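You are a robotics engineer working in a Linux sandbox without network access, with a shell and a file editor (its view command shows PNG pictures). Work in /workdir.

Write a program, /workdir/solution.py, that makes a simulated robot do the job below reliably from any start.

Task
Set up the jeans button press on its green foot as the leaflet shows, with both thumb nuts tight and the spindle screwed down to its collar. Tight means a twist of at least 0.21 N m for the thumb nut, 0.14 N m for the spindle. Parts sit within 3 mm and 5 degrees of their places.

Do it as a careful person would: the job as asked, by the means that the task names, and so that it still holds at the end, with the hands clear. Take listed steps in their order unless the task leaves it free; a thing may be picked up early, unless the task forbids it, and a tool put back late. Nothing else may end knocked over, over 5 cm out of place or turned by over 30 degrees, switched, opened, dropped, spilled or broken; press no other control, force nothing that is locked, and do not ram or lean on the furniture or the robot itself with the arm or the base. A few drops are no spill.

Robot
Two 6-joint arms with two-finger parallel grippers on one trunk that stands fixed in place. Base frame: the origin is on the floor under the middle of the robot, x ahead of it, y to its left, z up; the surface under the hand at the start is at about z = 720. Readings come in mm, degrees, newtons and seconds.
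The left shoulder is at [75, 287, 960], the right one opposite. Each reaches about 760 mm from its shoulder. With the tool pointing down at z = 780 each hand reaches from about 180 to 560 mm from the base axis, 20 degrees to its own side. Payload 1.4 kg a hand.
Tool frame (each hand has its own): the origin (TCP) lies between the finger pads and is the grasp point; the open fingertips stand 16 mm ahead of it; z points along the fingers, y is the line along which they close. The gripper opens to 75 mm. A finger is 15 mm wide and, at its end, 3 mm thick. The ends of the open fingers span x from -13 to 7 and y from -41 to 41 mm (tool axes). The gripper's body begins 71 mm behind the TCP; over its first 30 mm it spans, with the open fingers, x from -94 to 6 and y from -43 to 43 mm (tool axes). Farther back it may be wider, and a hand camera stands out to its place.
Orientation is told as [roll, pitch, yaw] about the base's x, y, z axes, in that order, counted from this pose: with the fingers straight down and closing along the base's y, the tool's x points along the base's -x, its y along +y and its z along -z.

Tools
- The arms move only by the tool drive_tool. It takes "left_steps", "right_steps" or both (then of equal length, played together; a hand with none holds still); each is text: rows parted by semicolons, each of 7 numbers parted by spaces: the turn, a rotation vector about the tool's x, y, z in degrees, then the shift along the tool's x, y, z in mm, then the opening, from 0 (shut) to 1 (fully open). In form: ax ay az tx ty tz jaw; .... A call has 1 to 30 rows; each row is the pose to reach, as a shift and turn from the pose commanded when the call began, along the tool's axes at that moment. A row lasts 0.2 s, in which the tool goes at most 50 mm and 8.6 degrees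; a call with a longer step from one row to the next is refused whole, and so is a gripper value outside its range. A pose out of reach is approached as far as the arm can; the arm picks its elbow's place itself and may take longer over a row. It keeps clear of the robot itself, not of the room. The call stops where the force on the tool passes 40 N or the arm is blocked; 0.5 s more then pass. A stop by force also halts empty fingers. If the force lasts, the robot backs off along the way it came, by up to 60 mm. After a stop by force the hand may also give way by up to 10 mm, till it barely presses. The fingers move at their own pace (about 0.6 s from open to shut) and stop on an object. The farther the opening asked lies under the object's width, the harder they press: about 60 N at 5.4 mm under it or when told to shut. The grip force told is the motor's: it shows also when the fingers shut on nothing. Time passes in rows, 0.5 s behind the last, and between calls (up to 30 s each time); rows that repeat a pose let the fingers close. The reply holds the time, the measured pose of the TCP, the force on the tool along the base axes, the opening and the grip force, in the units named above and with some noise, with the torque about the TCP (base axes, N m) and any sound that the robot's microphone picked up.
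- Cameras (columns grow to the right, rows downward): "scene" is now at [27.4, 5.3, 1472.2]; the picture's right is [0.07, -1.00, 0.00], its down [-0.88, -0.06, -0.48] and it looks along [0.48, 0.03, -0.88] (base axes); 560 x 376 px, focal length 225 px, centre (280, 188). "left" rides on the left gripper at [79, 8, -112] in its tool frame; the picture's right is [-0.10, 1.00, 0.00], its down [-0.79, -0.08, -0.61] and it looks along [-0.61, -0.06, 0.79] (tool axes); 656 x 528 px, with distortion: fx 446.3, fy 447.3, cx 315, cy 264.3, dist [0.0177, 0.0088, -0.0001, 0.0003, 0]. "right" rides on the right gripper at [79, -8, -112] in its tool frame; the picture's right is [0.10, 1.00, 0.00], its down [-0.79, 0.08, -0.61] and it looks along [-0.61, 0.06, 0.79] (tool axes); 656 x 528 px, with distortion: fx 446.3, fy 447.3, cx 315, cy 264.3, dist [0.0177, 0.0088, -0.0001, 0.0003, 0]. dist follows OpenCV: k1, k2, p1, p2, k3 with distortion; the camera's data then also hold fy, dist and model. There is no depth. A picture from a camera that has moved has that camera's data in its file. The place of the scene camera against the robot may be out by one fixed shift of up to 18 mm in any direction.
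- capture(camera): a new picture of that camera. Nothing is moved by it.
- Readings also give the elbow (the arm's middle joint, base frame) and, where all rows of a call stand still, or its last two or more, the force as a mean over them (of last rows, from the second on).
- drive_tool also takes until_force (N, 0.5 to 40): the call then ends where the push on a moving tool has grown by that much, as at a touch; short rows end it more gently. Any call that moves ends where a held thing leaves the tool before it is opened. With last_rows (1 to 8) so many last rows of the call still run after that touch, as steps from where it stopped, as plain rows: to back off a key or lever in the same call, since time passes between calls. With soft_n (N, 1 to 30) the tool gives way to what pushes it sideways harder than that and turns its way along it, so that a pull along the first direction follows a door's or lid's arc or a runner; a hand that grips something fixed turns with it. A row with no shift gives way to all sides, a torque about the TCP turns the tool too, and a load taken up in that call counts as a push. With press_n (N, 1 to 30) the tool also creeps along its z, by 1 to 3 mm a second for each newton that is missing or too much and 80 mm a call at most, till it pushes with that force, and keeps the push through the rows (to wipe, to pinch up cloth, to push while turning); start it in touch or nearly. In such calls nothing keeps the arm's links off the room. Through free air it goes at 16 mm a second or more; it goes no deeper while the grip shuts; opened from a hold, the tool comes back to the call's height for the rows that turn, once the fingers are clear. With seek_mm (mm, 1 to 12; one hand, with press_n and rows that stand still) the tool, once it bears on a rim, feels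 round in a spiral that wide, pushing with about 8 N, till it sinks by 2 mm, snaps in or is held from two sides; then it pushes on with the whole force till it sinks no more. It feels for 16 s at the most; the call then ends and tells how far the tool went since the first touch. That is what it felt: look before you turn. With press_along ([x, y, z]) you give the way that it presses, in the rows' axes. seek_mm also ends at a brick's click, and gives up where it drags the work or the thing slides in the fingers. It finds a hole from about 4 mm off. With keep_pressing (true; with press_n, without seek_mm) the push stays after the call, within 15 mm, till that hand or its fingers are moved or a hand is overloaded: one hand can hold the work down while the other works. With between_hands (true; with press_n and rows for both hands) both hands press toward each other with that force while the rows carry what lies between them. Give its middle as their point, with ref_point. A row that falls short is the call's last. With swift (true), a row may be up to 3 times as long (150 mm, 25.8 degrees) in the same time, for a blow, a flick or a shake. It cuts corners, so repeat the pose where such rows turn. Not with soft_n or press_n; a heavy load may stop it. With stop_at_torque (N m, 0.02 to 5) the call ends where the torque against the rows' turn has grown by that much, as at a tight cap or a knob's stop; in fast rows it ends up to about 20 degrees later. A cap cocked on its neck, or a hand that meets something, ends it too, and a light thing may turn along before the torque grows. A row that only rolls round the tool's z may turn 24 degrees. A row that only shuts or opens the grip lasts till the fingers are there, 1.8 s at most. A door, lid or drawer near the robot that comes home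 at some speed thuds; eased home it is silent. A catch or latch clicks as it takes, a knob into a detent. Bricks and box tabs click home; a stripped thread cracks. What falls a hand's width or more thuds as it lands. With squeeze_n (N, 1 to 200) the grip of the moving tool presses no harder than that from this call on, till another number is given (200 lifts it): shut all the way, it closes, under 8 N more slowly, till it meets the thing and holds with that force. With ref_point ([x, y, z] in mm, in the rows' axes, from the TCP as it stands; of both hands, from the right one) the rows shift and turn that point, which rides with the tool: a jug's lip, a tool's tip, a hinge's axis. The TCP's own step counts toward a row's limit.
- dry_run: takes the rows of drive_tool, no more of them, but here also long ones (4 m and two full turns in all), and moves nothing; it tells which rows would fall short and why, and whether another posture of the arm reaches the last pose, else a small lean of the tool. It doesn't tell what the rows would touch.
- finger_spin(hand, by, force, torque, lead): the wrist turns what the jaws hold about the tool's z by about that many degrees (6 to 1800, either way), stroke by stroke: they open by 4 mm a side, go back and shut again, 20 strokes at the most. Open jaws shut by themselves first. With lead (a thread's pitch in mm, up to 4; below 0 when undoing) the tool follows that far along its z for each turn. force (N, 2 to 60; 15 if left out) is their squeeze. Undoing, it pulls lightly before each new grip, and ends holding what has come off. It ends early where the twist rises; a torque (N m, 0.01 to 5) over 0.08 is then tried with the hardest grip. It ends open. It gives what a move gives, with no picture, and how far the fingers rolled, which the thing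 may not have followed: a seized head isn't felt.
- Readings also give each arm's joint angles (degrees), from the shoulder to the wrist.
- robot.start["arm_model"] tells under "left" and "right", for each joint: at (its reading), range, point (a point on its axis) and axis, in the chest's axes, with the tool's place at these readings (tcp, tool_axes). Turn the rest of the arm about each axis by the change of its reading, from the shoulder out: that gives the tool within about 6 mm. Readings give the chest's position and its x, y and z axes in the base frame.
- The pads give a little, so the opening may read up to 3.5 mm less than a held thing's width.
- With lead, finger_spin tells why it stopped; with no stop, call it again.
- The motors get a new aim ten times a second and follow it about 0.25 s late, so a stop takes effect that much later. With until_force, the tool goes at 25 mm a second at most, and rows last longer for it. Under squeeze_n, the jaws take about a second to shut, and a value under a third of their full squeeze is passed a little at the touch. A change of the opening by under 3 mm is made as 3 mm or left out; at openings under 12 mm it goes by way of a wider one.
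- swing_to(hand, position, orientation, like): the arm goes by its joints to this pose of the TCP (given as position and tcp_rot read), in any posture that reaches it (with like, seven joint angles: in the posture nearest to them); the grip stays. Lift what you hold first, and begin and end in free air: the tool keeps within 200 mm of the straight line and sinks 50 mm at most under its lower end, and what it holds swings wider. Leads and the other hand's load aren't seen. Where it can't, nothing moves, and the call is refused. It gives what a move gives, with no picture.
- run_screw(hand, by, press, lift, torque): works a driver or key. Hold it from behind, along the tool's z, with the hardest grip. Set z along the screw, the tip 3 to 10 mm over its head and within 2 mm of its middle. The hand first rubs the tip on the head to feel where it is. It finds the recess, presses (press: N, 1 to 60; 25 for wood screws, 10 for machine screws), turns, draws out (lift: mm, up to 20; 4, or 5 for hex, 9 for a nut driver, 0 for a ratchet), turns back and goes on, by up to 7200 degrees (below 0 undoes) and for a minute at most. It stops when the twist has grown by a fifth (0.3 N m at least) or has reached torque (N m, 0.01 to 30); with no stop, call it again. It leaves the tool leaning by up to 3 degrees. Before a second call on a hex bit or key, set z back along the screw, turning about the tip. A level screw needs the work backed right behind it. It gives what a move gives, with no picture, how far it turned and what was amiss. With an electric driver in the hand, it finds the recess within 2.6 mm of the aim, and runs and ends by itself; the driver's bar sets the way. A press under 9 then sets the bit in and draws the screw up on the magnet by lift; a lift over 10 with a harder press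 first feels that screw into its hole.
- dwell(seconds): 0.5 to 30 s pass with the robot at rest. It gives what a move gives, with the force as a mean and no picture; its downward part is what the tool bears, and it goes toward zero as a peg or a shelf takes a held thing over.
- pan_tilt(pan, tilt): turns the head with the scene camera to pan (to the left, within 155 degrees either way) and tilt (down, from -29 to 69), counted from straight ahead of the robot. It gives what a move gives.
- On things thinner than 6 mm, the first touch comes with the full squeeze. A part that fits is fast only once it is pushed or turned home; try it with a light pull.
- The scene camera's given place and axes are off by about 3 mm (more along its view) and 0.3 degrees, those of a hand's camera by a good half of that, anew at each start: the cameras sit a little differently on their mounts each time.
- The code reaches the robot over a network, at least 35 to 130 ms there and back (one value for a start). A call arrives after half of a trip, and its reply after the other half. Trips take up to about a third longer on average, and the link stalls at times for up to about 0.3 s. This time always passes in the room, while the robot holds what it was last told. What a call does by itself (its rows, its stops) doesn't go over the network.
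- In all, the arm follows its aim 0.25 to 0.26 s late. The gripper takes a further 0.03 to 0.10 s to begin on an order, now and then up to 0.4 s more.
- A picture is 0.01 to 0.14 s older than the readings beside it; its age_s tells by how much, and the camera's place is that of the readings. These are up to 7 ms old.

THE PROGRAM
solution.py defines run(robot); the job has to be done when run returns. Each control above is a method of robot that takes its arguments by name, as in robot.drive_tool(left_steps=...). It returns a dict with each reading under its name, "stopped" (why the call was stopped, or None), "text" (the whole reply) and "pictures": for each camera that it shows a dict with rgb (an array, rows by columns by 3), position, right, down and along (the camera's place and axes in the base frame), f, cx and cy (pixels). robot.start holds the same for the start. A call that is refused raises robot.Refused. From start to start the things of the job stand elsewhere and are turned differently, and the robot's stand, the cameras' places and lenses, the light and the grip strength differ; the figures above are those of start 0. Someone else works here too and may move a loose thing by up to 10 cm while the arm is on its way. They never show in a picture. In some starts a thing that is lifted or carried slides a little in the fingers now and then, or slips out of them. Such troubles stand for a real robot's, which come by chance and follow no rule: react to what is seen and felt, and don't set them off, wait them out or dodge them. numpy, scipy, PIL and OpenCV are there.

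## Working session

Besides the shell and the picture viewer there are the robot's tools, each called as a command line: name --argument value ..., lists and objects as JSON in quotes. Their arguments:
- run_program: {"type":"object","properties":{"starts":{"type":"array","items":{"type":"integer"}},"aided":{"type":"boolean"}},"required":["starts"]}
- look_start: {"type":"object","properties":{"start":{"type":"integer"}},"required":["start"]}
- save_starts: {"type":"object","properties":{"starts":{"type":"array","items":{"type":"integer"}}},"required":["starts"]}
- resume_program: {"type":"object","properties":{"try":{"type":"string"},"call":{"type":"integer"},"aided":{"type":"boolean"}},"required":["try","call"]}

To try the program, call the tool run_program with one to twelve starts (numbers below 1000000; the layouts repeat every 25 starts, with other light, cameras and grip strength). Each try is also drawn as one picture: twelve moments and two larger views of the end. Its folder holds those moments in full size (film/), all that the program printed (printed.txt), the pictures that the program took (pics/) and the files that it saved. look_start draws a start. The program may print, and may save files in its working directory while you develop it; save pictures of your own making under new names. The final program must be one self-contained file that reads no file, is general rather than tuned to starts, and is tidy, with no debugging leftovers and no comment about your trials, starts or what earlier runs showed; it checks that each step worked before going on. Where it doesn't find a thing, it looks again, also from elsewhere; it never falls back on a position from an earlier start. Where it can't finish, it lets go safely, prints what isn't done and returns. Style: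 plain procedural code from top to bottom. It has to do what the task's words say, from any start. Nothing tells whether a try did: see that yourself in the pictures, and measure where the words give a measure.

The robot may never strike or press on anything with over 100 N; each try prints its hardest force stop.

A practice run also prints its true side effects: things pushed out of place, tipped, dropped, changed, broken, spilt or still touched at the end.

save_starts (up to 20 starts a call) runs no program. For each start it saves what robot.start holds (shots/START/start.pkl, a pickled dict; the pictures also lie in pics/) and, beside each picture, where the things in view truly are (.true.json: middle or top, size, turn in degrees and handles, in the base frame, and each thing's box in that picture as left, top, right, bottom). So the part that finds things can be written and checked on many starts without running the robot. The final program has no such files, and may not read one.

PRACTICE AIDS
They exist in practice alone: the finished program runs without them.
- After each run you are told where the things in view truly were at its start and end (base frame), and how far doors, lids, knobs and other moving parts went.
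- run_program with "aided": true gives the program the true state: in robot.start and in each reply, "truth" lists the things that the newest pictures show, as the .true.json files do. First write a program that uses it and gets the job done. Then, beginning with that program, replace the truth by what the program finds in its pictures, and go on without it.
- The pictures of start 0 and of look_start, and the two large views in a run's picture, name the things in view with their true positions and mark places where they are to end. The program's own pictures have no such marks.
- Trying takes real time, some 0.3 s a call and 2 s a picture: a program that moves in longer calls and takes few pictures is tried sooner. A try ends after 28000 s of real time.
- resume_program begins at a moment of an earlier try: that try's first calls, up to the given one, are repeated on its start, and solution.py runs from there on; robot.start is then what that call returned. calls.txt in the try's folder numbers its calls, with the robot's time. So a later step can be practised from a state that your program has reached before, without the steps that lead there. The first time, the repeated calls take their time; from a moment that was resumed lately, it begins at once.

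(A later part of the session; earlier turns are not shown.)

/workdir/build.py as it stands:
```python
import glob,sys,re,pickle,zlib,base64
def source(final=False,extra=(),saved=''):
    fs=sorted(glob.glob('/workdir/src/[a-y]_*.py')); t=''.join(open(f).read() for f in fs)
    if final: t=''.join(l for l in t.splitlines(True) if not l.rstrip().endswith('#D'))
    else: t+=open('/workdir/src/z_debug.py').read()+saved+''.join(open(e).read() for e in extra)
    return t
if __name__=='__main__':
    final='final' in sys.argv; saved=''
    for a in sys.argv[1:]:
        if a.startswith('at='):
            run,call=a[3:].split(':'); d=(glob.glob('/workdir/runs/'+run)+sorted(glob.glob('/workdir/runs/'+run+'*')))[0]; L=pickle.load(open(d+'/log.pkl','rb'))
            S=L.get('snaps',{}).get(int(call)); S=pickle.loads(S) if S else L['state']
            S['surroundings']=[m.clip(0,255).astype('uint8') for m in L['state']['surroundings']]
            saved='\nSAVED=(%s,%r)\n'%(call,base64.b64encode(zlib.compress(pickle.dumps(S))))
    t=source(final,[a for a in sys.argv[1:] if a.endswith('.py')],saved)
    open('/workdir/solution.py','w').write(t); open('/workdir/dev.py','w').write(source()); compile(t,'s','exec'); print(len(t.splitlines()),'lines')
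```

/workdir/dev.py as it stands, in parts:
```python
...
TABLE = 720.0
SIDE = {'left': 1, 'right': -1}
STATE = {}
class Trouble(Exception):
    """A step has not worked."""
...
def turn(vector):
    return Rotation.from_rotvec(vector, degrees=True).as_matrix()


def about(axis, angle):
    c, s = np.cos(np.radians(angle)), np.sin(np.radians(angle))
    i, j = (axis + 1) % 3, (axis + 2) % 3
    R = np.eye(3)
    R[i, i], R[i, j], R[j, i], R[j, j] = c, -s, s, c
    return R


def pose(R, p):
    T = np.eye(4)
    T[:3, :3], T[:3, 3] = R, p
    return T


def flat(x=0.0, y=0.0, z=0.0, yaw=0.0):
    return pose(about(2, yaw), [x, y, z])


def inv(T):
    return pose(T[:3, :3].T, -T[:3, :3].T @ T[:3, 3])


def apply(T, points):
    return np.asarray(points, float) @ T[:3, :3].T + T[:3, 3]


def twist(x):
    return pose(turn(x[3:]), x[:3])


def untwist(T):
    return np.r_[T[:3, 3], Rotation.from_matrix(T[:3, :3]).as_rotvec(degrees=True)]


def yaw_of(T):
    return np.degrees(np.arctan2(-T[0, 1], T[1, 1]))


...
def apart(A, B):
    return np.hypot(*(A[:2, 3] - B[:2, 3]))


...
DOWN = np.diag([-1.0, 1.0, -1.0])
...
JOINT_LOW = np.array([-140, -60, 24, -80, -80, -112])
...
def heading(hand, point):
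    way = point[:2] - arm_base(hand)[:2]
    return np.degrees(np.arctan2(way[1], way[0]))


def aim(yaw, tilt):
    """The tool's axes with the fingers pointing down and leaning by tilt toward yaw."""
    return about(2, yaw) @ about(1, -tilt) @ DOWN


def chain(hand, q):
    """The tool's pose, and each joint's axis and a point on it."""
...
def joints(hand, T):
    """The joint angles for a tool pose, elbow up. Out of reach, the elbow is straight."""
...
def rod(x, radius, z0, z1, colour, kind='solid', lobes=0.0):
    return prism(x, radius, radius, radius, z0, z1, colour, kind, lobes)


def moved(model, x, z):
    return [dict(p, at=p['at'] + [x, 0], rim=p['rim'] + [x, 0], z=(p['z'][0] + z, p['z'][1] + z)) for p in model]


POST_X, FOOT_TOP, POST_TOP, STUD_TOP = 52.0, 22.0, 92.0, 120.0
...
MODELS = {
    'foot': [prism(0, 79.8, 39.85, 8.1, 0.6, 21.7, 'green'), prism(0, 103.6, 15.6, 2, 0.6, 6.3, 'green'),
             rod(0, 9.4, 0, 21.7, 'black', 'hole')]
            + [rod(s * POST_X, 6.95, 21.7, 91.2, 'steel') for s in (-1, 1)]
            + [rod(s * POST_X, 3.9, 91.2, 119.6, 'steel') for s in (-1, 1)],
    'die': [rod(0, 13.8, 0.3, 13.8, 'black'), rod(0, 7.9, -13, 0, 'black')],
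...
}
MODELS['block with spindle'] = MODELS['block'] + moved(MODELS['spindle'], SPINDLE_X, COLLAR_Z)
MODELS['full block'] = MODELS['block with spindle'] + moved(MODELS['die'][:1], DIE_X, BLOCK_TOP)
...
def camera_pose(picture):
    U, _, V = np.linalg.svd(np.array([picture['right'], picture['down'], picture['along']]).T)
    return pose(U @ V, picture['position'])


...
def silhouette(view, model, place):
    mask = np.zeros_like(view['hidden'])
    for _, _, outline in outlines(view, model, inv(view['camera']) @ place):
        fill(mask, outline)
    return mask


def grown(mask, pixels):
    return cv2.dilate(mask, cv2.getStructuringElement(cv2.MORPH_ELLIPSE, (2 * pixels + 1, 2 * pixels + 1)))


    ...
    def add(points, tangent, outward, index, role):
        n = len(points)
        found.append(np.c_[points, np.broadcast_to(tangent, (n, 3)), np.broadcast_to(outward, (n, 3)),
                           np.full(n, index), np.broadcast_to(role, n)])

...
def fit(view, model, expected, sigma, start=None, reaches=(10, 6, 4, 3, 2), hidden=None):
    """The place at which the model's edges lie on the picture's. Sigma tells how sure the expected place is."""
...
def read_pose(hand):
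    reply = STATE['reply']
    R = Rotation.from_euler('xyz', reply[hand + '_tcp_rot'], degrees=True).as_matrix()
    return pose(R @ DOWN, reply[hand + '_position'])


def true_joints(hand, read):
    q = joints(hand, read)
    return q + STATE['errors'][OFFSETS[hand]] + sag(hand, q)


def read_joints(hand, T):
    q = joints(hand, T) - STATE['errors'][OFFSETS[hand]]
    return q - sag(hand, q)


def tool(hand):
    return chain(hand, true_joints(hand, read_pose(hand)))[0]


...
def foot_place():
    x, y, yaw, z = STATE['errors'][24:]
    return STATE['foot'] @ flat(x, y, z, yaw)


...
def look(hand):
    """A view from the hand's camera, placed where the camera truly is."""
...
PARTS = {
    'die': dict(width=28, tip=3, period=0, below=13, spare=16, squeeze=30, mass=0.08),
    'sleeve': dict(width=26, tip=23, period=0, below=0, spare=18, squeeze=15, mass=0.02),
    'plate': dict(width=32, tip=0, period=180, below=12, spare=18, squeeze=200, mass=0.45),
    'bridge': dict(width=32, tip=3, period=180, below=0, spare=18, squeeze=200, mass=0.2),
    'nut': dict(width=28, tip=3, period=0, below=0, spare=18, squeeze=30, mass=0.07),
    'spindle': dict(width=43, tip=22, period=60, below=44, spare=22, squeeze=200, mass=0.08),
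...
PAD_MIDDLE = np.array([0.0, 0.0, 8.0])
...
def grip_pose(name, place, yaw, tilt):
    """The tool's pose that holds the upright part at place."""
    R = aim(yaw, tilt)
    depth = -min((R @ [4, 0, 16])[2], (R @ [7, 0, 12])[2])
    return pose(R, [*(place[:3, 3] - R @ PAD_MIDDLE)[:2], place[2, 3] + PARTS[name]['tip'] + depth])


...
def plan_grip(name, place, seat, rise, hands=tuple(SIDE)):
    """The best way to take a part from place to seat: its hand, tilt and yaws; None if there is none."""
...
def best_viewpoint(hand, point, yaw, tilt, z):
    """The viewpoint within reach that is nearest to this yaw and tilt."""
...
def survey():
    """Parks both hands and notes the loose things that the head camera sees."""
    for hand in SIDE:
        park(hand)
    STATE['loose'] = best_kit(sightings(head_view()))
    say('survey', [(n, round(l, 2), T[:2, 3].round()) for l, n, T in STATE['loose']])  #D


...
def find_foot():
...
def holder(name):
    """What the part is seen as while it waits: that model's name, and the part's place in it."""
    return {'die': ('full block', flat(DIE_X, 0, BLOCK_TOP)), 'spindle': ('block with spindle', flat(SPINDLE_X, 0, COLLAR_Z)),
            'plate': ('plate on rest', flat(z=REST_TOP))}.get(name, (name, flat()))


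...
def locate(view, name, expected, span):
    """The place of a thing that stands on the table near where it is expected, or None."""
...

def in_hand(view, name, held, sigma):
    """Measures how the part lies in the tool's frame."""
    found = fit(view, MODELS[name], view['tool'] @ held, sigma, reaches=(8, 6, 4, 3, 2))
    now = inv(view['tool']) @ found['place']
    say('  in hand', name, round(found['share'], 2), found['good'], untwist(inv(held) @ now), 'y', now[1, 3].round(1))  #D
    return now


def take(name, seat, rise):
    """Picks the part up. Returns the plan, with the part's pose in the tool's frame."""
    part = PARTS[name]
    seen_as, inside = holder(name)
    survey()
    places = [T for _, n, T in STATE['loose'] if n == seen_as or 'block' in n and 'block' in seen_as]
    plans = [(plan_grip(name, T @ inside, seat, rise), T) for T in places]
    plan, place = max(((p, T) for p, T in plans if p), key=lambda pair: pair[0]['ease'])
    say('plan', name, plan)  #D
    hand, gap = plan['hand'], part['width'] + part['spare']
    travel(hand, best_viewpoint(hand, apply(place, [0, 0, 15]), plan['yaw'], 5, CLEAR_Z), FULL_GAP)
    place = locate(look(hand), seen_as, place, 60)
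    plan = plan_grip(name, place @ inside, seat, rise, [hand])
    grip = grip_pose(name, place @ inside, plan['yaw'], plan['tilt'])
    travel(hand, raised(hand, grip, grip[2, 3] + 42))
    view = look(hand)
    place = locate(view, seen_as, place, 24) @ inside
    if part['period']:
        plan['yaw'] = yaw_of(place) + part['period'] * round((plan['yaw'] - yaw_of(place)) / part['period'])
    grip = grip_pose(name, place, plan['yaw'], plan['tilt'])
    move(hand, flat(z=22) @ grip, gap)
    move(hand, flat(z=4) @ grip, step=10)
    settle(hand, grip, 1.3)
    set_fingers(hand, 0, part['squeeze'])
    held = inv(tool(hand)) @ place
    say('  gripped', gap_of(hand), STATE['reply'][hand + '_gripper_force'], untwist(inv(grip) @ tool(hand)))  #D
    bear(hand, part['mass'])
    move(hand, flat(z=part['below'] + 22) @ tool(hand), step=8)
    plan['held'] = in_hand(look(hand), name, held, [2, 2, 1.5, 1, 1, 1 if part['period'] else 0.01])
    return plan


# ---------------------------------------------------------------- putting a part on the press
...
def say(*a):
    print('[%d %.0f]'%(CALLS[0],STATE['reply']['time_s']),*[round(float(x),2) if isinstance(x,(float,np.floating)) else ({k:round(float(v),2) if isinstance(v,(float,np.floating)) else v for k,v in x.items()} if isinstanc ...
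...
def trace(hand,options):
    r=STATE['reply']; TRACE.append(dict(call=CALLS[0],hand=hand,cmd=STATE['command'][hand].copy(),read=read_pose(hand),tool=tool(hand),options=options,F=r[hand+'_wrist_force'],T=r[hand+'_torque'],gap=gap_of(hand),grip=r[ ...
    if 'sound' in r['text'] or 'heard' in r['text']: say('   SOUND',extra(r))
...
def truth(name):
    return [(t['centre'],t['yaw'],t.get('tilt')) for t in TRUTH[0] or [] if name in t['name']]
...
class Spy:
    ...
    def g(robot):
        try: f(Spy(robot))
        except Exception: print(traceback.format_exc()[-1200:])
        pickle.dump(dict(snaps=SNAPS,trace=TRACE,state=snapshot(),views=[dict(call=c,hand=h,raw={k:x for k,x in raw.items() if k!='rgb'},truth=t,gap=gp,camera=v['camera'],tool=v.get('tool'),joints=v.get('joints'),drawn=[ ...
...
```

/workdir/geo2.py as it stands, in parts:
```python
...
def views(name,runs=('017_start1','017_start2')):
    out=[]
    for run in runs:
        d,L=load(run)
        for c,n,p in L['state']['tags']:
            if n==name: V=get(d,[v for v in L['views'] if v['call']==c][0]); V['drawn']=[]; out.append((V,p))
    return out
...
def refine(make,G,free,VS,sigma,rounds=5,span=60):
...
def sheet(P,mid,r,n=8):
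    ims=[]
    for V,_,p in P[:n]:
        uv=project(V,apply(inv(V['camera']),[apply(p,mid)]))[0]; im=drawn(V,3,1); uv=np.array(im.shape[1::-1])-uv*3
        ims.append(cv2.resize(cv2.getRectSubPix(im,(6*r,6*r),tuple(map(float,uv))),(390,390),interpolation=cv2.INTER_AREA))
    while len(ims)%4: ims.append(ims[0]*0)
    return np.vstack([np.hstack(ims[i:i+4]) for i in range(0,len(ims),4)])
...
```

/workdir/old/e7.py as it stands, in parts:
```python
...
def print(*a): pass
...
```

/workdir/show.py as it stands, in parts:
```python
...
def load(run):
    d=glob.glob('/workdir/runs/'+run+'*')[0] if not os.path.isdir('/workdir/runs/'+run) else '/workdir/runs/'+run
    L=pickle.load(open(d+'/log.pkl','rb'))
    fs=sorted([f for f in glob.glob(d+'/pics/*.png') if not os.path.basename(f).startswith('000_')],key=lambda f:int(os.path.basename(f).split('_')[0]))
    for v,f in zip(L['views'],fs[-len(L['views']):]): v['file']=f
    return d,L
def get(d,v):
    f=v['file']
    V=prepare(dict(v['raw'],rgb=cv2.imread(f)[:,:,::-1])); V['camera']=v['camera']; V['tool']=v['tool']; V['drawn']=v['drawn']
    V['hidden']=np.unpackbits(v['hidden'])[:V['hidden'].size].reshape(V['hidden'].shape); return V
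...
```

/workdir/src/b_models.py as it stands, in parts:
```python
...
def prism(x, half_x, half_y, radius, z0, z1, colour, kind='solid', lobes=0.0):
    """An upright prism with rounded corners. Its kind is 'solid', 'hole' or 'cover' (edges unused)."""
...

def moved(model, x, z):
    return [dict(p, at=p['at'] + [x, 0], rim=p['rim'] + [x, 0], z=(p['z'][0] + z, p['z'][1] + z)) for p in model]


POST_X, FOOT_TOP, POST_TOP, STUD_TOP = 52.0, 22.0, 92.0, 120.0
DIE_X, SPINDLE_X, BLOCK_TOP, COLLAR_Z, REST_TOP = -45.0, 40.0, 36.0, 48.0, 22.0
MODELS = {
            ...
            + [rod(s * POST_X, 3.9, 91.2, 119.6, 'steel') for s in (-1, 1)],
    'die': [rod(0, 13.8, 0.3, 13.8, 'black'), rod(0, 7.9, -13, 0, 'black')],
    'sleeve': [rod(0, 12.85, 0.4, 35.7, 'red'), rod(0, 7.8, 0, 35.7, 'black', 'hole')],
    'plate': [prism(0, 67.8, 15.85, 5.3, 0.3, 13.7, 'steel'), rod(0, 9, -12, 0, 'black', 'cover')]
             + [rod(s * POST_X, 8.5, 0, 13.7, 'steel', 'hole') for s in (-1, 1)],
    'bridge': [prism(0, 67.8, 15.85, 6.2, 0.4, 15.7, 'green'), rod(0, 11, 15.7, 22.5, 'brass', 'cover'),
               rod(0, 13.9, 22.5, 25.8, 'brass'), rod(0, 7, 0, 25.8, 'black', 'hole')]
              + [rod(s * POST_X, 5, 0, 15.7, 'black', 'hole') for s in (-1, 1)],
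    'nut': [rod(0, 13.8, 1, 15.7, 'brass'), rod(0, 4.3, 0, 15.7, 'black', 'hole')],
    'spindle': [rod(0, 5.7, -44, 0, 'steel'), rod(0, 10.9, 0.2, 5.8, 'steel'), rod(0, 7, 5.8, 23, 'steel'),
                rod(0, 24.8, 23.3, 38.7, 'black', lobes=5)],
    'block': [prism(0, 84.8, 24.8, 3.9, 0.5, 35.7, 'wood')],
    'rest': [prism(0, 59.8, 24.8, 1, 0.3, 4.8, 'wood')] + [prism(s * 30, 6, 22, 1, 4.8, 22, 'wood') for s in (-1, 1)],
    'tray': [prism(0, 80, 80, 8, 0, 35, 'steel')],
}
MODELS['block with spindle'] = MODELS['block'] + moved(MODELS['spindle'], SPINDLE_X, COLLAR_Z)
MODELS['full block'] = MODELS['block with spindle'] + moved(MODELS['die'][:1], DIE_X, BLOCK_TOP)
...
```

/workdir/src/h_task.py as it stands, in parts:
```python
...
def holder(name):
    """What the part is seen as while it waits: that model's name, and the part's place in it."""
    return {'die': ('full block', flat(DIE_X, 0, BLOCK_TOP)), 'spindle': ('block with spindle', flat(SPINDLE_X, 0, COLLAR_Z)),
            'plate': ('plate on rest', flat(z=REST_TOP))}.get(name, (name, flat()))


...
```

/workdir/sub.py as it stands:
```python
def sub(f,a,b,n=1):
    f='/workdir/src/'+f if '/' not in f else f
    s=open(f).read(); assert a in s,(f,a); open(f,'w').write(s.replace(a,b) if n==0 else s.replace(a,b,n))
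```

View /workdir/v/a.png

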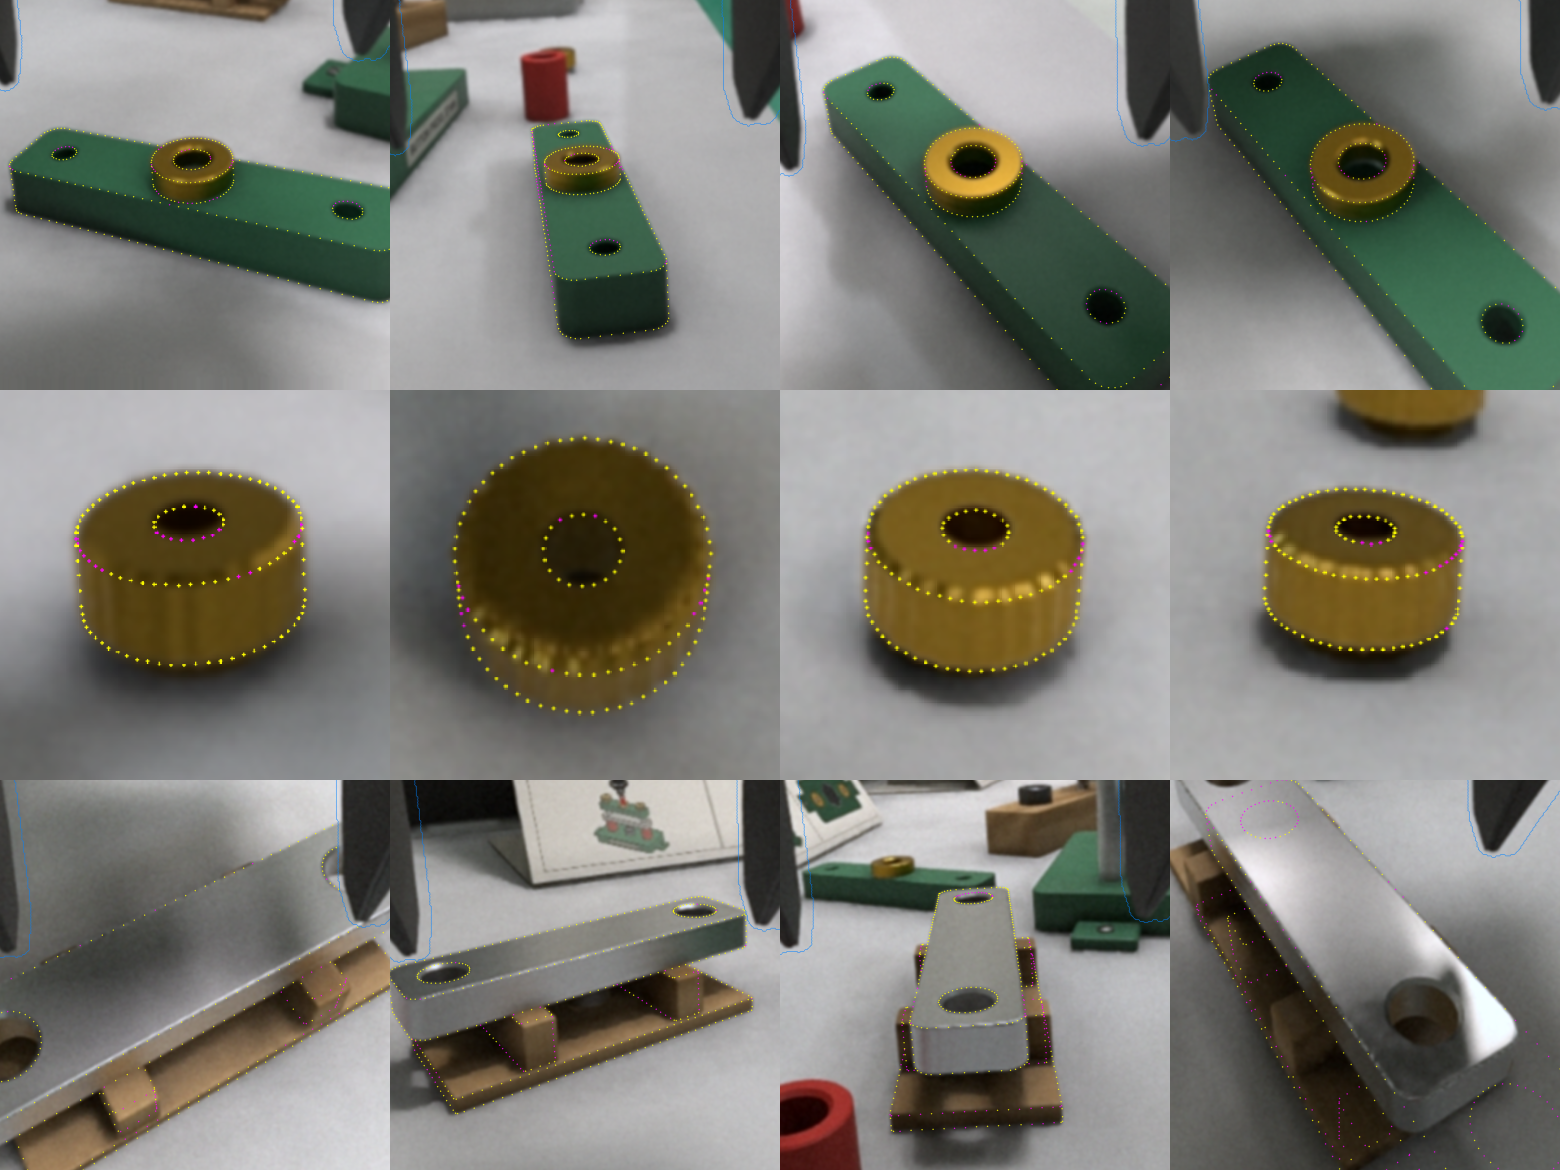

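```bash
cd /workdir; cat > geo3.py <<'EOF'
from geo2 import *
S=[8,8,2.,.3,.3,5]
mk=lambda g:MODELS['block']+moved([rod(0,g['dr'],.3,g['dh'],'black')],g['dx'],36)+moved([rod(0,g['tr'],36,g['c0'],'steel'),rod(0,g['cr'],g['c0'],g['c1'],'steel'),rod(0,g['sr'],g['c1'],g['k0'],'steel'),rod(0,g['kr'],g['k0'],g['k1'],'black',lobes=g['lo'])],g['sx'],0)
G=dict(dr=13.8,dh=13.8,dx=-45,tr=5.7,c0=48,c1=53,cr=11,sr=7,k0=71,k1=86.8,kr=24.8,lo=5,sx=40)
VS=views('full block')
for run,cs in (('014',(48,51)),('013',(49,52))):
    d,L=load(run)
    for c in cs:
        v=min(L['views'],key=lambda v:abs(v['call']-c)); V=get(d,v); p=V['camera']@V['drawn'][-1][0]; V['drawn']=[]; VS.append((V,p))
P=refine(mk,G,list(G),VS,S,rounds=8)
cv2.imwrite('v/a.png',sheet(P,[35,0,55],100,8))
EOF
python3 geo3.py
```

```text
{'dr': 13.79, 'dh': 13.21, 'dx': -44.9, 'tr': 5.91, 'c0': 48.94, 'c1': 54.03, 'cr': 10.83, 'sr': 6.91, 'k0': 71.26, 'k1': 86.67, 'kr': 21.98, 'lo': -1.0, 'sx': 39.93}
 sd [0.03 0.07 0.07 0.08 0.09 0.07 0.05 0.08 0.11 0.07 0.13 0.21 0.08]
 share [0.85 0.86 0.84 0.88 0.87 0.9  0.75 0.75 0.81 0.73 0.77]
 z [-3.19 -2.57 -0.64 -3.95 -6.34 -1.24 -3.62 -1.11 -0.71 -0.39 -0.47]
```

View /workdir/v/a.png

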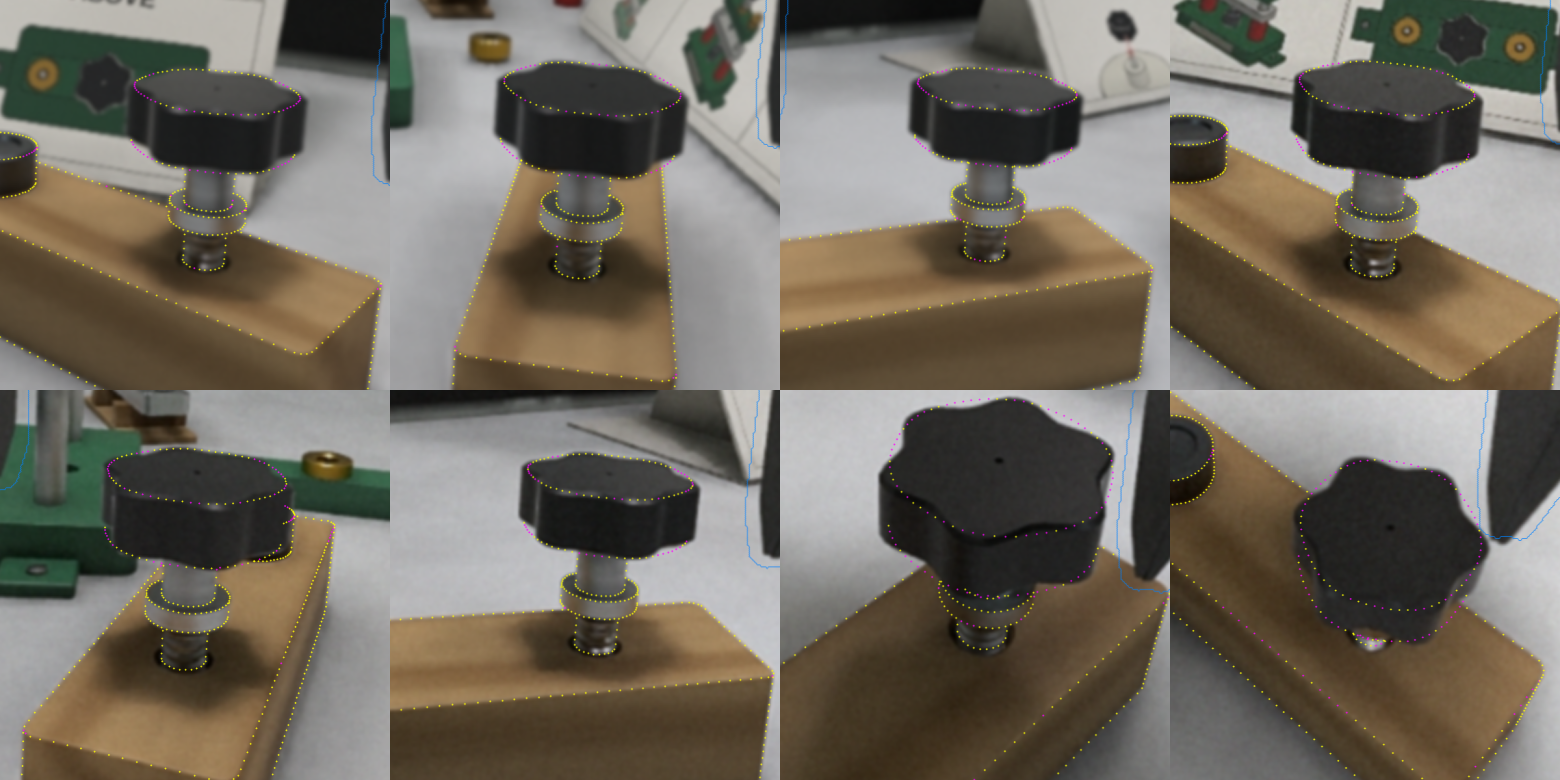

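```bash
cd /workdir; cat > e1.py <<'EOF'
from sub import sub
sub('b_models.py',"""def moved(model, x, z):
    return [dict(p, at=p['at'] + [x, 0], rim=p['rim'] + [x, 0], z=(p['z'][0] + z, p['z'][1] + z)) for p in model]
""","""def moved(model, x, z, yaw=0):
    \"\"\"The model shifted, with its lobes turned by yaw.\"\"\"
    R = about(2, yaw)[:2, :2]
    model = [dict(p, rim=p['rim'] @ R.T, out=p['out'] @ R.T) if p['lobes'] else p for p in model]
    return [dict(p, at=p['at'] + [x, 0], rim=p['rim'] + [x, 0], z=(p['z'][0] + z, p['z'][1] + z)) for p in model]
""")
sub('b_models.py',"moved(MODELS['spindle'], SPINDLE_X, COLLAR_Z)","moved(MODELS['spindle'], SPINDLE_X, COLLAR_Z, 30)")
sub('b_models.py',"36.0, 48.0, 22.0","36.0, 49.0, 22.0")
sub('h_task.py',"flat(SPINDLE_X, 0, COLLAR_Z))","flat(SPINDLE_X, 0, COLLAR_Z, 30))")
sub('b_models.py',"""    'die': [rod(0, 13.8, 0.3, 13.8, 'black'),""","""    'die': [rod(0, 13.8, 0.3, 13.4, 'black'),""")
sub('b_models.py',"""rod(0, 12.85, 0.4, 35.7, 'red'), rod(0, 7.8, 0, 35.7, 'black', 'hole')""","""rod(0, 12.8, 0.3, 35.8, 'red'), rod(0, 7.5, 0, 35.8, 'black', 'hole')""")
sub('b_models.py',"""prism(0, 67.8, 15.85, 5.3, 0.3, 13.7, 'steel')""","""prism(0, 67.85, 15.85, 5.9, 0.3, 13.8, 'steel')""")
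sub('b_models.py',"""rod(s * POST_X, 8.5, 0, 13.7, 'steel', 'hole')""","""rod(s * POST_X, 8.5, 0, 14, 'steel', 'hole')""")
sub('b_models.py',"""    'bridge': [prism(0, 67.8, 15.85, 6.2, 0.4, 15.7, 'green'), rod(0, 11, 15.7, 22.5, 'brass', 'cover'),
               rod(0, 13.9, 22.5, 25.8, 'brass'), rod(0, 7, 0, 25.8, 'black', 'hole')]
              + [rod(s * POST_X, 5, 0, 15.7, 'black', 'hole') for s in (-1, 1)],
    'nut': [rod(0, 13.8, 1, 15.7, 'brass'), rod(0, 4.3, 0, 15.7, 'black', 'hole')],
    'spindle': [rod(0, 5.7, -44, 0, 'steel'), rod(0, 10.9, 0.2, 5.8, 'steel'), rod(0, 7, 5.8, 23, 'steel'),
                rod(0, 24.8, 23.3, 38.7, 'black', lobes=5)],
""","""    'bridge': [prism(0, 67.9, 15.9, 6.3, 0.3, 18, 'green'), rod(0, 13.8, 18, 25.6, 'brass'),
               rod(0, 6.3, 0, 25.6, 'black', 'hole')] + [rod(s * POST_X, 4.6, 0, 18, 'black', 'hole') for s in (-1, 1)],
    'nut': [rod(0, 13.55, 5.5, 15.6, 'brass'), rod(0, 10, 0, 5.5, 'brass', 'cover'), rod(0, 4.15, 0, 15.9, 'black', 'hole')],
    'spindle': [rod(0, 5.9, -45, 0, 'steel'), rod(0, 10.85, 0, 5, 'steel'), rod(0, 6.9, 5, 22.2, 'steel'),
                rod(0, 24.8, 22.2, 37.7, 'black', lobes=5)],
""")
sub('b_models.py',"""prism(0, 59.8, 24.8, 1, 0.3, 4.8, 'wood')] + [prism(s * 30, 6, 22, 1, 4.8, 22, 'wood')""","""prism(0, 59.8, 24.8, 1, 0.3, 5.2, 'wood')] + [prism(s * 30, 5.8, 22.6, 1, 5.2, 21.8, 'wood')""")
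sub('b_models.py',"""    'tray': [prism(0, 80, 80, 8, 0, 35, 'steel')],
""","")
sub('/workdir/geo3.py',"g['sx'],0)","g['sx'],0,30)")
EOF
python3 e1.py; python3 build.py; python3 geo3.py
```

```text
1221 lines
{'dr': 13.82, 'dh': 13.18, 'dx': -44.84, 'tr': 5.91, 'c0': 48.93, 'c1': 54.04, 'cr': 10.82, 'sr': 6.91, 'k0': 71.56, 'k1': 86.55, 'kr': 24.34, 'lo': 4.1, 'sx': 39.92}
 sd [0.03 0.07 0.07 0.08 0.09 0.07 0.05 0.08 0.08 0.07 0.07 0.09 0.07]
 share [0.87 0.9  0.88 0.9  0.87 0.92 0.82 0.88 0.88 0.88 0.81]
 z [-3.1  -2.68 -0.63 -3.92 -6.27 -1.24 -3.92 -1.02 -0.92 -0.25 -0.62]
```

View /workdir/v/a.png

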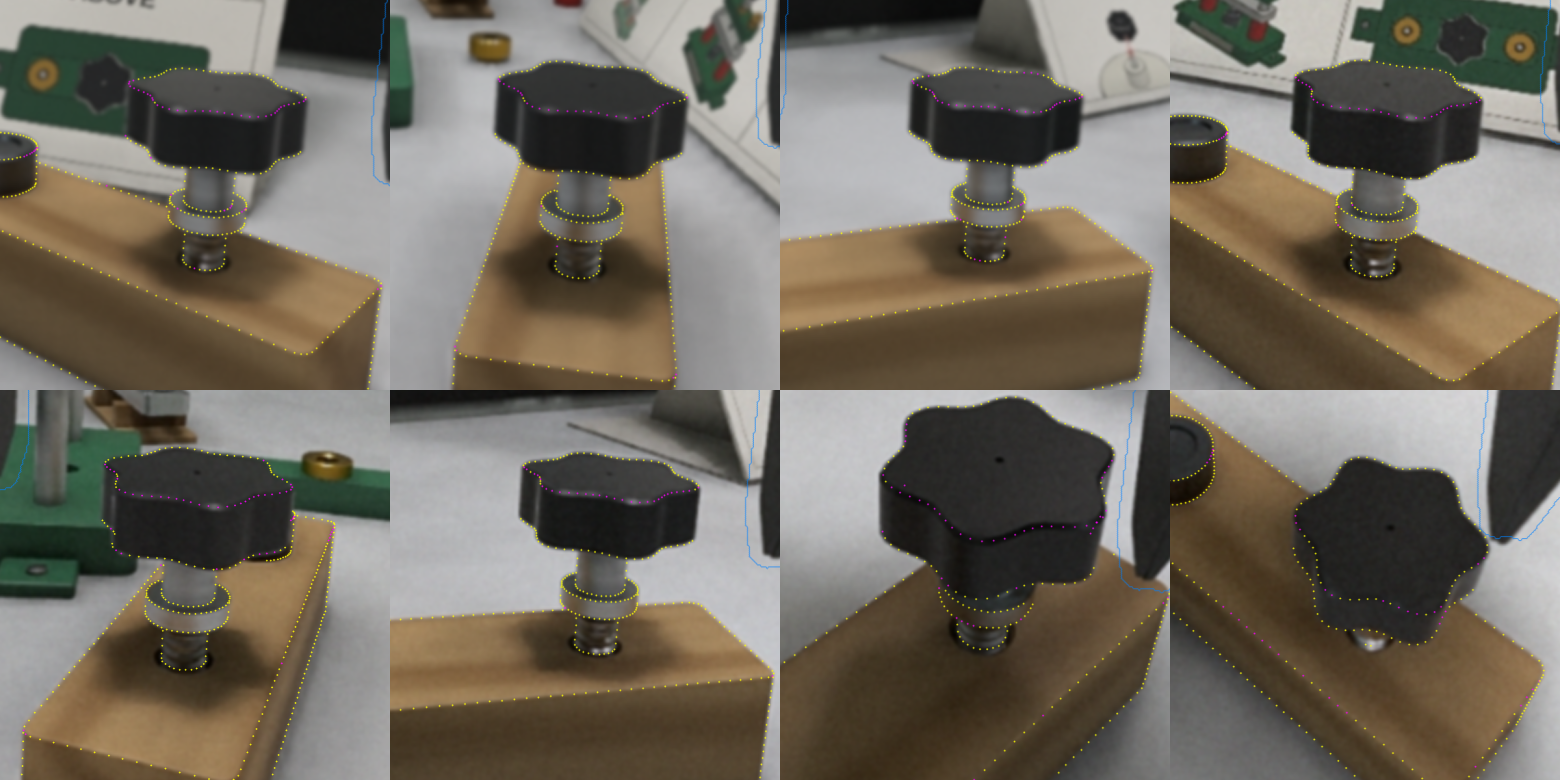

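```bash
cd /workdir
cat > src/f_motion.py <<'EOF'


# ---------------------------------------------------------------- moving

FULL_GAP = 75.0
FRICTION = np.array([0.17, 0.8, 0.55, 0.45, 0.5, 0.42])   # degrees by which a moving joint trails its command
STIFFNESS = np.array([1.4, 1.4, 1.4, 0.2, 0.2, 0.2])       # N m for each degree
RE_AIM = 20.5           # left this far behind, the robot adds the lag to its aim by itself
CLEAR_Z = TABLE + 165   # with the TCP this high, an empty hand passes over everything


def gap_of(hand):
    return STATE['reply'][hand + '_finger_gap']


def line(A, B, step=30.0):
    """Poses on the straight way from A to B."""
    way = untwist(inv(A) @ B)
    count = int(max(1, np.ceil(np.linalg.norm(way[:3]) / step - 0.01), np.ceil(np.linalg.norm(way[3:]) / 6.5)))
    return [A @ twist(way * (i + 1) / count) for i in range(count)]


def lag(hand):
    return joints(hand, STATE['command'][hand]) - joints(hand, read_pose(hand))


def drive(hand, commands, gap=None, **options):
    """Sends poses as the motors read them. Returns why the robot stopped early, or None."""
    STATE['gap'][hand] = STATE['gap'][hand] if gap is None else float(np.clip(gap, 0, FULL_GAP))
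    poses = []
    for command in commands:
        last = poses[-1] if poses else STATE['command'][hand]
        way = untwist(inv(last) @ command)
        poses += line(last, command) if np.linalg.norm(way[:3]) > 48 or np.linalg.norm(way[3:]) > 8.3 else [command]
    while poses:
        start, rows = STATE['command'][hand], []
        while poses and len(rows) < 30 and not (rows and np.linalg.norm(rows[-1][3:]) > 165):
            rows.append(untwist(inv(start) @ poses.pop(0)))
        text = '; '.join(' '.join('%.4f' % v for v in (*row[3:], *row[:3], STATE['gap'][hand] / FULL_GAP)) for row in rows)
        reply = STATE['reply'] = STATE['robot'].drive_tool(**{hand + '_steps': text}, **options)
        STATE['command'][hand] = start @ twist(rows[-1])
        trace(hand, options)  #D
        if reply['stopped'] or 'press_n' in options:
            STATE['command'][hand] = read_pose(hand)
            STATE['adrift'].add(hand)
        if reply['stopped']:
            return reply['stopped']
        if np.linalg.norm(STATE['command'][hand][:3, 3] - read_pose(hand)[:3, 3]) > RE_AIM:
            STATE['bias'][hand] -= lag(hand)
            STATE['re-aimed'].add(hand)
            say('    re-aim', lag(hand))  #D
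    return None


def hang(hand, q, push=0.0):
    """How far the commands have to lead, apart from friction, to carry the load and push down with push N."""
    T, axes, points = chain(hand, q)
    levers = np.cross(axes, T[:3, 3] - points)[:, 2] / 1000
    return STATE['bias'][hand] + (9.81 * STATE['load'][hand] - push) * levers / STIFFNESS


def follow(hand, path, gap=None, push=0.0, learn=0.0, **options):
    """Leads the tool through true poses, with each joint's command ahead by its friction."""
    last, command = joints(hand, read_pose(hand)), joints(hand, STATE['command'][hand])
    way, commands = np.zeros(6), []
    for T in path:
        q = read_joints(hand, T)
        moves = np.abs(q - last) > 0.04
        way[moves], last[moves] = np.sign(q - last)[moves], q[moves]
        command = np.where(way != 0, last + hang(hand, q, push) + FRICTION * way, command)
        commands.append(chain(hand, command)[0])
    STATE['re-aimed'].discard(hand)
    stopped = drive(hand, commands, gap, **options)
    if not stopped and hand not in STATE['re-aimed']:
        STATE['bias'][hand] += learn * np.abs(way) * np.clip(last - joints(hand, read_pose(hand)), -3, 3)
    return stopped


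def glide(hand, path, gap=None, learn=0.3):
    """A move through free air. What is missed at its end corrects the next commands."""
    stopped = follow(hand, path, gap, learn=learn)
    if stopped:
        raise Trouble('the %s hand was stopped' % hand)


def move(hand, goal, gap=None, step=30.0):
    glide(hand, line(tool(hand), goal, step), gap)


def sparing(hand, goal, point):
    """A pose that puts the point where goal does, and leaves joints alone that are all but right."""
    now, q = true_joints(hand, read_pose(hand)), joints(hand, goal)
    q[4:] = np.where(np.abs(q - now) < 0.45, now, q)[4:]
    T, axes, points = chain(hand, q)
    rates = np.radians(np.cross(axes, apply(T, point) - points))
    ways = np.array([(1, 0, 0, 0, 0, 0), (0, 1, 0, -1, 0, 0), (0, 0, 1, -1, 0, 0)])
    q += np.linalg.lstsq((ways @ rates).T, apply(goal, point) - apply(T, point), rcond=1e-3)[0] @ ways
    if abs(q[0] - now[0]) * np.linalg.norm(rates[0]) < 0.4:
        q[0] = now[0]
    return chain(hand, q)[0]


def miss(hand, goal, point):
    """How far a point that rides with the tool lies beside its goal, with a little for the tool's turn."""
    beside = np.hypot(*(apply(tool(hand), point) - apply(goal, point))[:2])
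    return np.hypot(beside, 0.5 * np.linalg.norm(untwist(inv(goal) @ tool(hand))[3:]))


def come_down(hand, goal, point=(0, 0, 0), tolerance=0.8, tries=4):
    """Comes down to goal from just above, again until it hits: only so does friction repeat itself."""
    for attempt in range(tries):
        end = sparing(hand, goal, point)
        above = flat(z=10) @ end
        glide(hand, line(tool(hand), above, 10) + line(above, end, 2.5), learn=0.7 if attempt == 0 else 0.5)
        if miss(hand, goal, point) < tolerance and abs(tool(hand)[2, 3] - goal[2, 3]) < 2.2:
            break
    say('    down', attempt, apply(tool(hand), point) - apply(goal, point), round(np.linalg.norm(untwist(inv(goal) @ tool(hand))[3:]), 2))  #D


def resync(hand):
    """After a stop or a press the commanded pose is unknown, so it is set anew. Only in free air."""
    if hand in STATE['adrift']:
        T = read_pose(hand)
        angles = Rotation.from_matrix(T[:3, :3] @ DOWN).as_euler('xyz', degrees=True)
        try:
            STATE['reply'] = STATE['robot'].swing_to(hand=hand, position=T[:3, 3].tolist(), orientation=angles.tolist())
        except STATE['robot'].Refused:
            return
        STATE['command'][hand] = T
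        STATE['adrift'].discard(hand)
        STATE['bias'][hand] *= 0


def raised(hand, T, z):
    """The pose at height z or above, drawn toward the shoulder as far as the reach demands."""
    T = flat(z=max(0, z - T[2, 3])) @ T
    inward = apply(flat(yaw=heading(hand, T[:3, 3])), [-8, 0, 0])
    for _ in range(12):
        if joints(hand, T)[2] > JOINT_LOW[2] + 6:
            break
        T = flat(*inward) @ T
    return T


def travel(hand, goal, gap=None, z=CLEAR_Z):
    """Goes up to height z, over by the joints and down to the goal."""
    here = tool(hand)
    up, over = raised(hand, here, z), raised(hand, goal, z)
    path = line(here, up) if up[2, 3] > here[2, 3] + 3 else []
    if hand in STATE['adrift']:
        if path:
            glide(hand, path)
        resync(hand)
        up, path = tool(hand), []
    a, b = joints(hand, up), joints(hand, over)
    count = int(np.ceil(max(np.abs(b - a).max() / 5, np.linalg.norm(up[:3, 3] - over[:3, 3]) / 35, 1)))
    for share in np.arange(1, count + 1) / count:
        path.append(raised(hand, chain(hand, a + (b - a) * share)[0], z - 5))
    if over[2, 3] > goal[2, 3] + 1:
        path += line(over, goal)
    glide(hand, path, gap)


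def park(hand):
    """Takes the hand out of the head camera's view and the other hand's way."""
    rest = pose(aim(0, 25), [290, 340 * SIDE[hand], 1090])
    if np.linalg.norm(tool(hand)[:3, 3] - rest[:3, 3]) > 40:
        travel(hand, rest, z=CLEAR_Z + 45)


def set_fingers(hand, gap, squeeze=None):
    options = {} if squeeze is None else dict(squeeze_n=squeeze)
    drive(hand, [STATE['command'][hand]] * 2, gap, **options)
EOF
python3 - <<'EOF'
from sub import sub
sub('b_models.py',"rod(0, 5.9, -45, 0, 'steel'), rod(0, 10.85, 0, 5, 'steel'), rod(0, 6.9, 5, 22.2, 'steel'),","rod(0, 5.9, -45, 0, 'steel'), rod(0, 10.85, 0, 5, 'steel'), rod(0, 6.9, 5, 22.5, 'steel'),")
sub('b_models.py',"rod(0, 24.8, 22.2, 37.7, 'black', lobes=5)","rod(0, 24.35, 22.5, 37.6, 'black', lobes=4.1)")
s=open('/workdir/src/h_task.py').read()
i=s.index("def in_hand(")
s=s[:i]+'''def in_hand(view, name, held, sigma):
    """Measures how the part lies in the tool's frame, also after it has slid. Returns None if it is gone."""
    place = view['tool'] @ held
    hidden = view['hidden'].copy()
    for post in (foot_place() @ flat(side * POST_X) for side in (-1, 1)):
        if 20 < apart(post, place) and apart(post, view['camera']) < apart(place, view['camera']):
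            hidden |= grown(silhouette(view, POST, post), 5) * (apply(inv(view['camera']), apply(post, [0, 0, 110]))[2] > 25)
    turning = sigma * (0.7 if PARTS[name]['period'] else 0.01)
    best = fit(view, MODELS[name], place, [sigma] * 3 + [0.7 * sigma] * 2 + [turning], reaches=(8, 6, 4, 3, 2), hidden=hidden)
    if best['share'] < 0.6:
        for drop, pivot in ((3, 0), (7, 0), (11, 0), (15, 0), (0, 6), (0, -6), (7, 6), (7, -6), (0, 14), (0, -14)):
            start = flat(z=-drop) @ view['tool'] @ twist([0, 0, 0, 0, pivot, 0]) @ held
            found = fit(view, MODELS[name], start, [3, 3, 3, 3, 3, turning], reaches=(12, 8, 6, 4, 3, 2), hidden=hidden)
            if found['good'] > 1.15 * best['good'] + 5:
                best = found
    now = inv(view['tool']) @ best['place']
    say('  in hand', name, round(best['share'], 2), best['good'], untwist(inv(held) @ now), 'y', now[1, 3].round(1))  #D
    return now


def take(name, seat, rise):
    """Picks the part up. Returns the plan, with the part's pose in the tool's frame."""
    part = PARTS[name]
    seen_as, inside = holder(name)
    survey()
    places = [T for _, n, T in STATE['loose'] if n == seen_as or 'block' in n and 'block' in seen_as]
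    plans = [(plan_grip(name, T @ inside, seat, rise), T) for T in places]
    plan, place = max(((p, T) for p, T in plans if p), key=lambda pair: pair[0]['ease'])
    say('plan', name, plan)  #D
    hand, gap = plan['hand'], part['width'] + part['spare']
    travel(hand, best_viewpoint(hand, apply(place, [0, 0, 15]), plan['yaw'], 5, CLEAR_Z), FULL_GAP)
    place = locate(look(hand), seen_as, place, 60)
    plan = plan_grip(name, place @ inside, seat, rise, [hand])
    grip = grip_pose(name, place @ inside, plan['yaw'], plan['tilt'])
    travel(hand, raised(hand, grip, grip[2, 3] + 42))
    view = look(hand)
    place = locate(view, seen_as, place, 24) @ inside
    if part['period']:
        plan['yaw'] = yaw_of(place) + part['period'] * round((plan['yaw'] - yaw_of(place)) / part['period'])
    grip = grip_pose(name, place, plan['yaw'], plan['tilt'])
    move(hand, flat(z=22) @ grip, gap)
    come_down(hand, grip, PAD_MIDDLE, 1.2)
    set_fingers(hand, 0, part['squeeze'])
    held = inv(tool(hand)) @ place
    say('  gripped', gap_of(hand), STATE['reply'][hand + '_gripper_force'], untwist(inv(grip) @ tool(hand)))  #D
    STATE['load'][hand] = part['mass']
    move(hand, flat(z=part['below'] + 22) @ tool(hand), step=8)
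    plan['held'] = in_hand(look(hand), name, held, 2)
    STATE['plan'] = plan  #D
    return plan


# ---------------------------------------------------------------- putting a part on the press

def covers(name, seat):
    return [dict(p, kind='cover') for p in moved(MODELS[name], seat[0, 3], seat[2, 3]) if p['kind'] != 'hole']


def see_press(view, plan, sigma):
    """Measures where the foot shows in this view, past the held part."""
    name, foot = plan['name'], plan['foot']
    model = MODELS['foot'] + [p for fitted, seat in STATE['fitted'] for p in covers(fitted, seat)]
    place = view['tool'] @ plan['held']
    shadow = grown(silhouette(view, MODELS[name], place), 4)
    top = (inv(foot) @ place)[2, 3] + MODELS[name][0]['z'][1]
    if name in ('plate', 'sleeve') and top < STUD_TOP - 4:
        for side in (-1, 1):
            shadow &= ~grown(silhouette(view, [rod(side * POST_X, 4, top + 3, STUD_TOP, 'steel')], foot), 5)
    found = fit(view, model, foot, [sigma] * 3 + [0.12, 0.12, 0.15], reaches=(8, 6, 4, 3, 2), hidden=view['hidden'] | shadow)
    say('  press', round(found['share'], 2), found['good'], untwist(inv(foot) @ found['place']))  #D
    plan['foot'] = found['place']


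def holding_at(plan):
    """The tool's pose with which the held part is on its seat."""
    seat, held = plan['foot'] @ plan['seat'], plan['held']
    period = PARTS[plan['name']]['period'] if plan['name'] != 'spindle' else 0
    turn_by = plan['seat_yaw'] - yaw_of(seat @ inv(held))
    return seat @ flat(yaw=period * round(turn_by / period) if period else turn_by) @ inv(held)


def rise_of(plan):
    """How high the held part is over its seat."""
    return (inv(plan['foot'] @ plan['seat']) @ tool(plan['hand']) @ plan['held'])[2, 3]


def measure(plan, sigma):
    view = look(plan['hand'])
    plan['held'] = in_hand(view, plan['name'], plan['held'], 1)
    see_press(view, plan, sigma)


def bring(plan, rise):
    """Carries the part to a place over its seat from which the hand's camera sees the posts."""
    part = PARTS[plan['name']]
    plan['foot'] = foot_place()
    over = flat(z=rise + 14) @ holding_at(plan)
    aside = 34 * SIDE[plan['hand']] * (plan['name'] in ('plate', 'bridge'))
    travel(plan['hand'], flat(*(aside * over[:2, 1])) @ over, z=CLEAR_Z + part['below'] + part['tip'])
    measure(plan, 2)


def line_up(plan, rise, offset=(0, 0)):
    """Holds the part at rise over its seat, in line with it. Returns that pose of the tool."""
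    hand = plan['hand']
    for _ in range(3):
        tip = apply(plan['held'], [0, 0, -PARTS[plan['name']]['below']])
        come_down(hand, flat(*offset, rise) @ holding_at(plan), tip, 0.7, 3)
        measure(plan, 0.7)
        goal = flat(*offset, rise) @ holding_at(plan)
        say('   lined', apply(tool(hand), tip) - apply(goal, tip))  #D
        if miss(hand, goal, tip) < 0.9:
            break


def sink(plan, rise):
    """Goes straight down toward rise over the seat, in short steps. Returns whether the way was free."""
    hand, command, start = plan['hand'], STATE['command'][plan['hand']], rise_of(plan)
    count = int(np.ceil((start - rise) / 5))
    for depth in (start - rise) * np.arange(1, count + 1) / count:
        if drive(hand, line(STATE['command'][hand], flat(z=-depth) @ command, 2.5)) or rise_of(plan) > start - depth + 4.5:
            say('  blocked at', rise_of(plan), 'behind', rise_of(plan) - start + depth, (tool(hand) @ plan['held'])[:2, 3] - (plan['foot'] @ plan['seat'])[:2, 3], STATE['reply'][hand + '_wrist_force'])  #D
            return False
    say('  sunk', rise_of(plan), (tool(hand) @ plan['held'])[:2, 3] - (plan['foot'] @ plan['seat'])[:2, 3], STATE['reply'][hand + '_wrist_force'])  #D
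    return True


PROBES = [(0, 0), (0, 0)] + [(r * np.cos(a), r * np.sin(a)) for r in (1.3, 2.4) for a in np.radians([0, 144, 288, 72, 216])]


def put_on(name, seat, rims):
    """Puts a part on its seat. Rims are the heights over the seat at which it has to find a hole or a post."""
    plan = dict(take(name, foot_place() @ seat, rims[0] + 5), name=name, seat=seat)
    STATE['plan'] = plan  #D
    hand, part = plan['hand'], PARTS[name]
    bring(plan, rims[0] + 4)
    for rim in rims:
        for offset in PROBES:
            line_up(plan, rim + 4, offset)
            if sink(plan, rim - 11) or rise_of(plan) < rim - 6:
                break
    sink(plan, -7)
    STATE['load'][hand] = 0.0
    follow(hand, [tool(hand)])
    set_fingers(hand, part['width'] + 5)
    move(hand, flat(z=25) @ tool(hand), step=10)
    STATE['fitted'].append((name, seat))
    look(hand)  #D
    say('  TRUE', truth(name))  #D


def start_state(robot):
    STATE.clear()
    STATE.update({'robot': robot, 'reply': robot.start, 'errors': np.zeros(28), 'foot views': [], 'head shift': flat(),
                  'adrift': set(SIDE), 're-aimed': set(), 'clouds': {}, 'fitted': [], 'loose': []})
    STATE['command'] = {hand: read_pose(hand) for hand in SIDE}
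    STATE['mount'] = {hand: inv(read_pose(hand)) @ camera_pose(robot.start['pictures'][hand]) for hand in SIDE}
    STATE['gap'] = {hand: FULL_GAP for hand in SIDE}
    STATE['load'] = {hand: 0.0 for hand in SIDE}
    STATE['bias'] = {hand: np.zeros(6) for hand in SIDE}


def run(robot):
    start_state(robot)
    find_foot()
    put_on('die', flat(z=FOOT_TOP), (13,))
    for x in (-POST_X, POST_X):
        put_on('sleeve', flat(x, 0, FOOT_TOP), (98, 70))
    put_on('plate', flat(z=FOOT_TOP + 36), (62, 34))
    put_on('bridge', flat(z=POST_TOP), (28,))
    survey()
'''
open('/workdir/src/h_task.py','w').write(s)
sub('b_models.py',"""MODELS['block with spindle'] =""","""POST = moved(MODELS['foot'][4::2], -POST_X, 0)
MODELS['block with spindle'] =""")
sub('g_plan.py',"'die': dict(width=28, tip=3, period=0, below=13, spare=16, squeeze=30, mass=0.08)","'die': dict(width=28, tip=3, period=0, below=13, spare=16, squeeze=200, mass=0.08)")
sub('g_plan.py',"tip=0, period=180, below=12, spare=18, squeeze=200, mass=0.45","tip=0, period=180, below=12, spare=18, squeeze=200, mass=0.5")
sub('g_plan.py',"'bridge': dict(width=32, tip=3,","'bridge': dict(width=32, tip=4,")
sub('g_plan.py',"'nut': dict(width=28, tip=3,","'nut': dict(width=28, tip=4.5,")
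sub('z_debug.py',"def run","def run") if False else None
EOF
python3 build.py; python3 -c "
from dev import *
print([(p['at'],p['z']) for p in POST])"
```

```text
1268 lines
[(array([0., 0.]), (21.7, 91.2)), (array([0., 0.]), (91.2, 119.6))]
```

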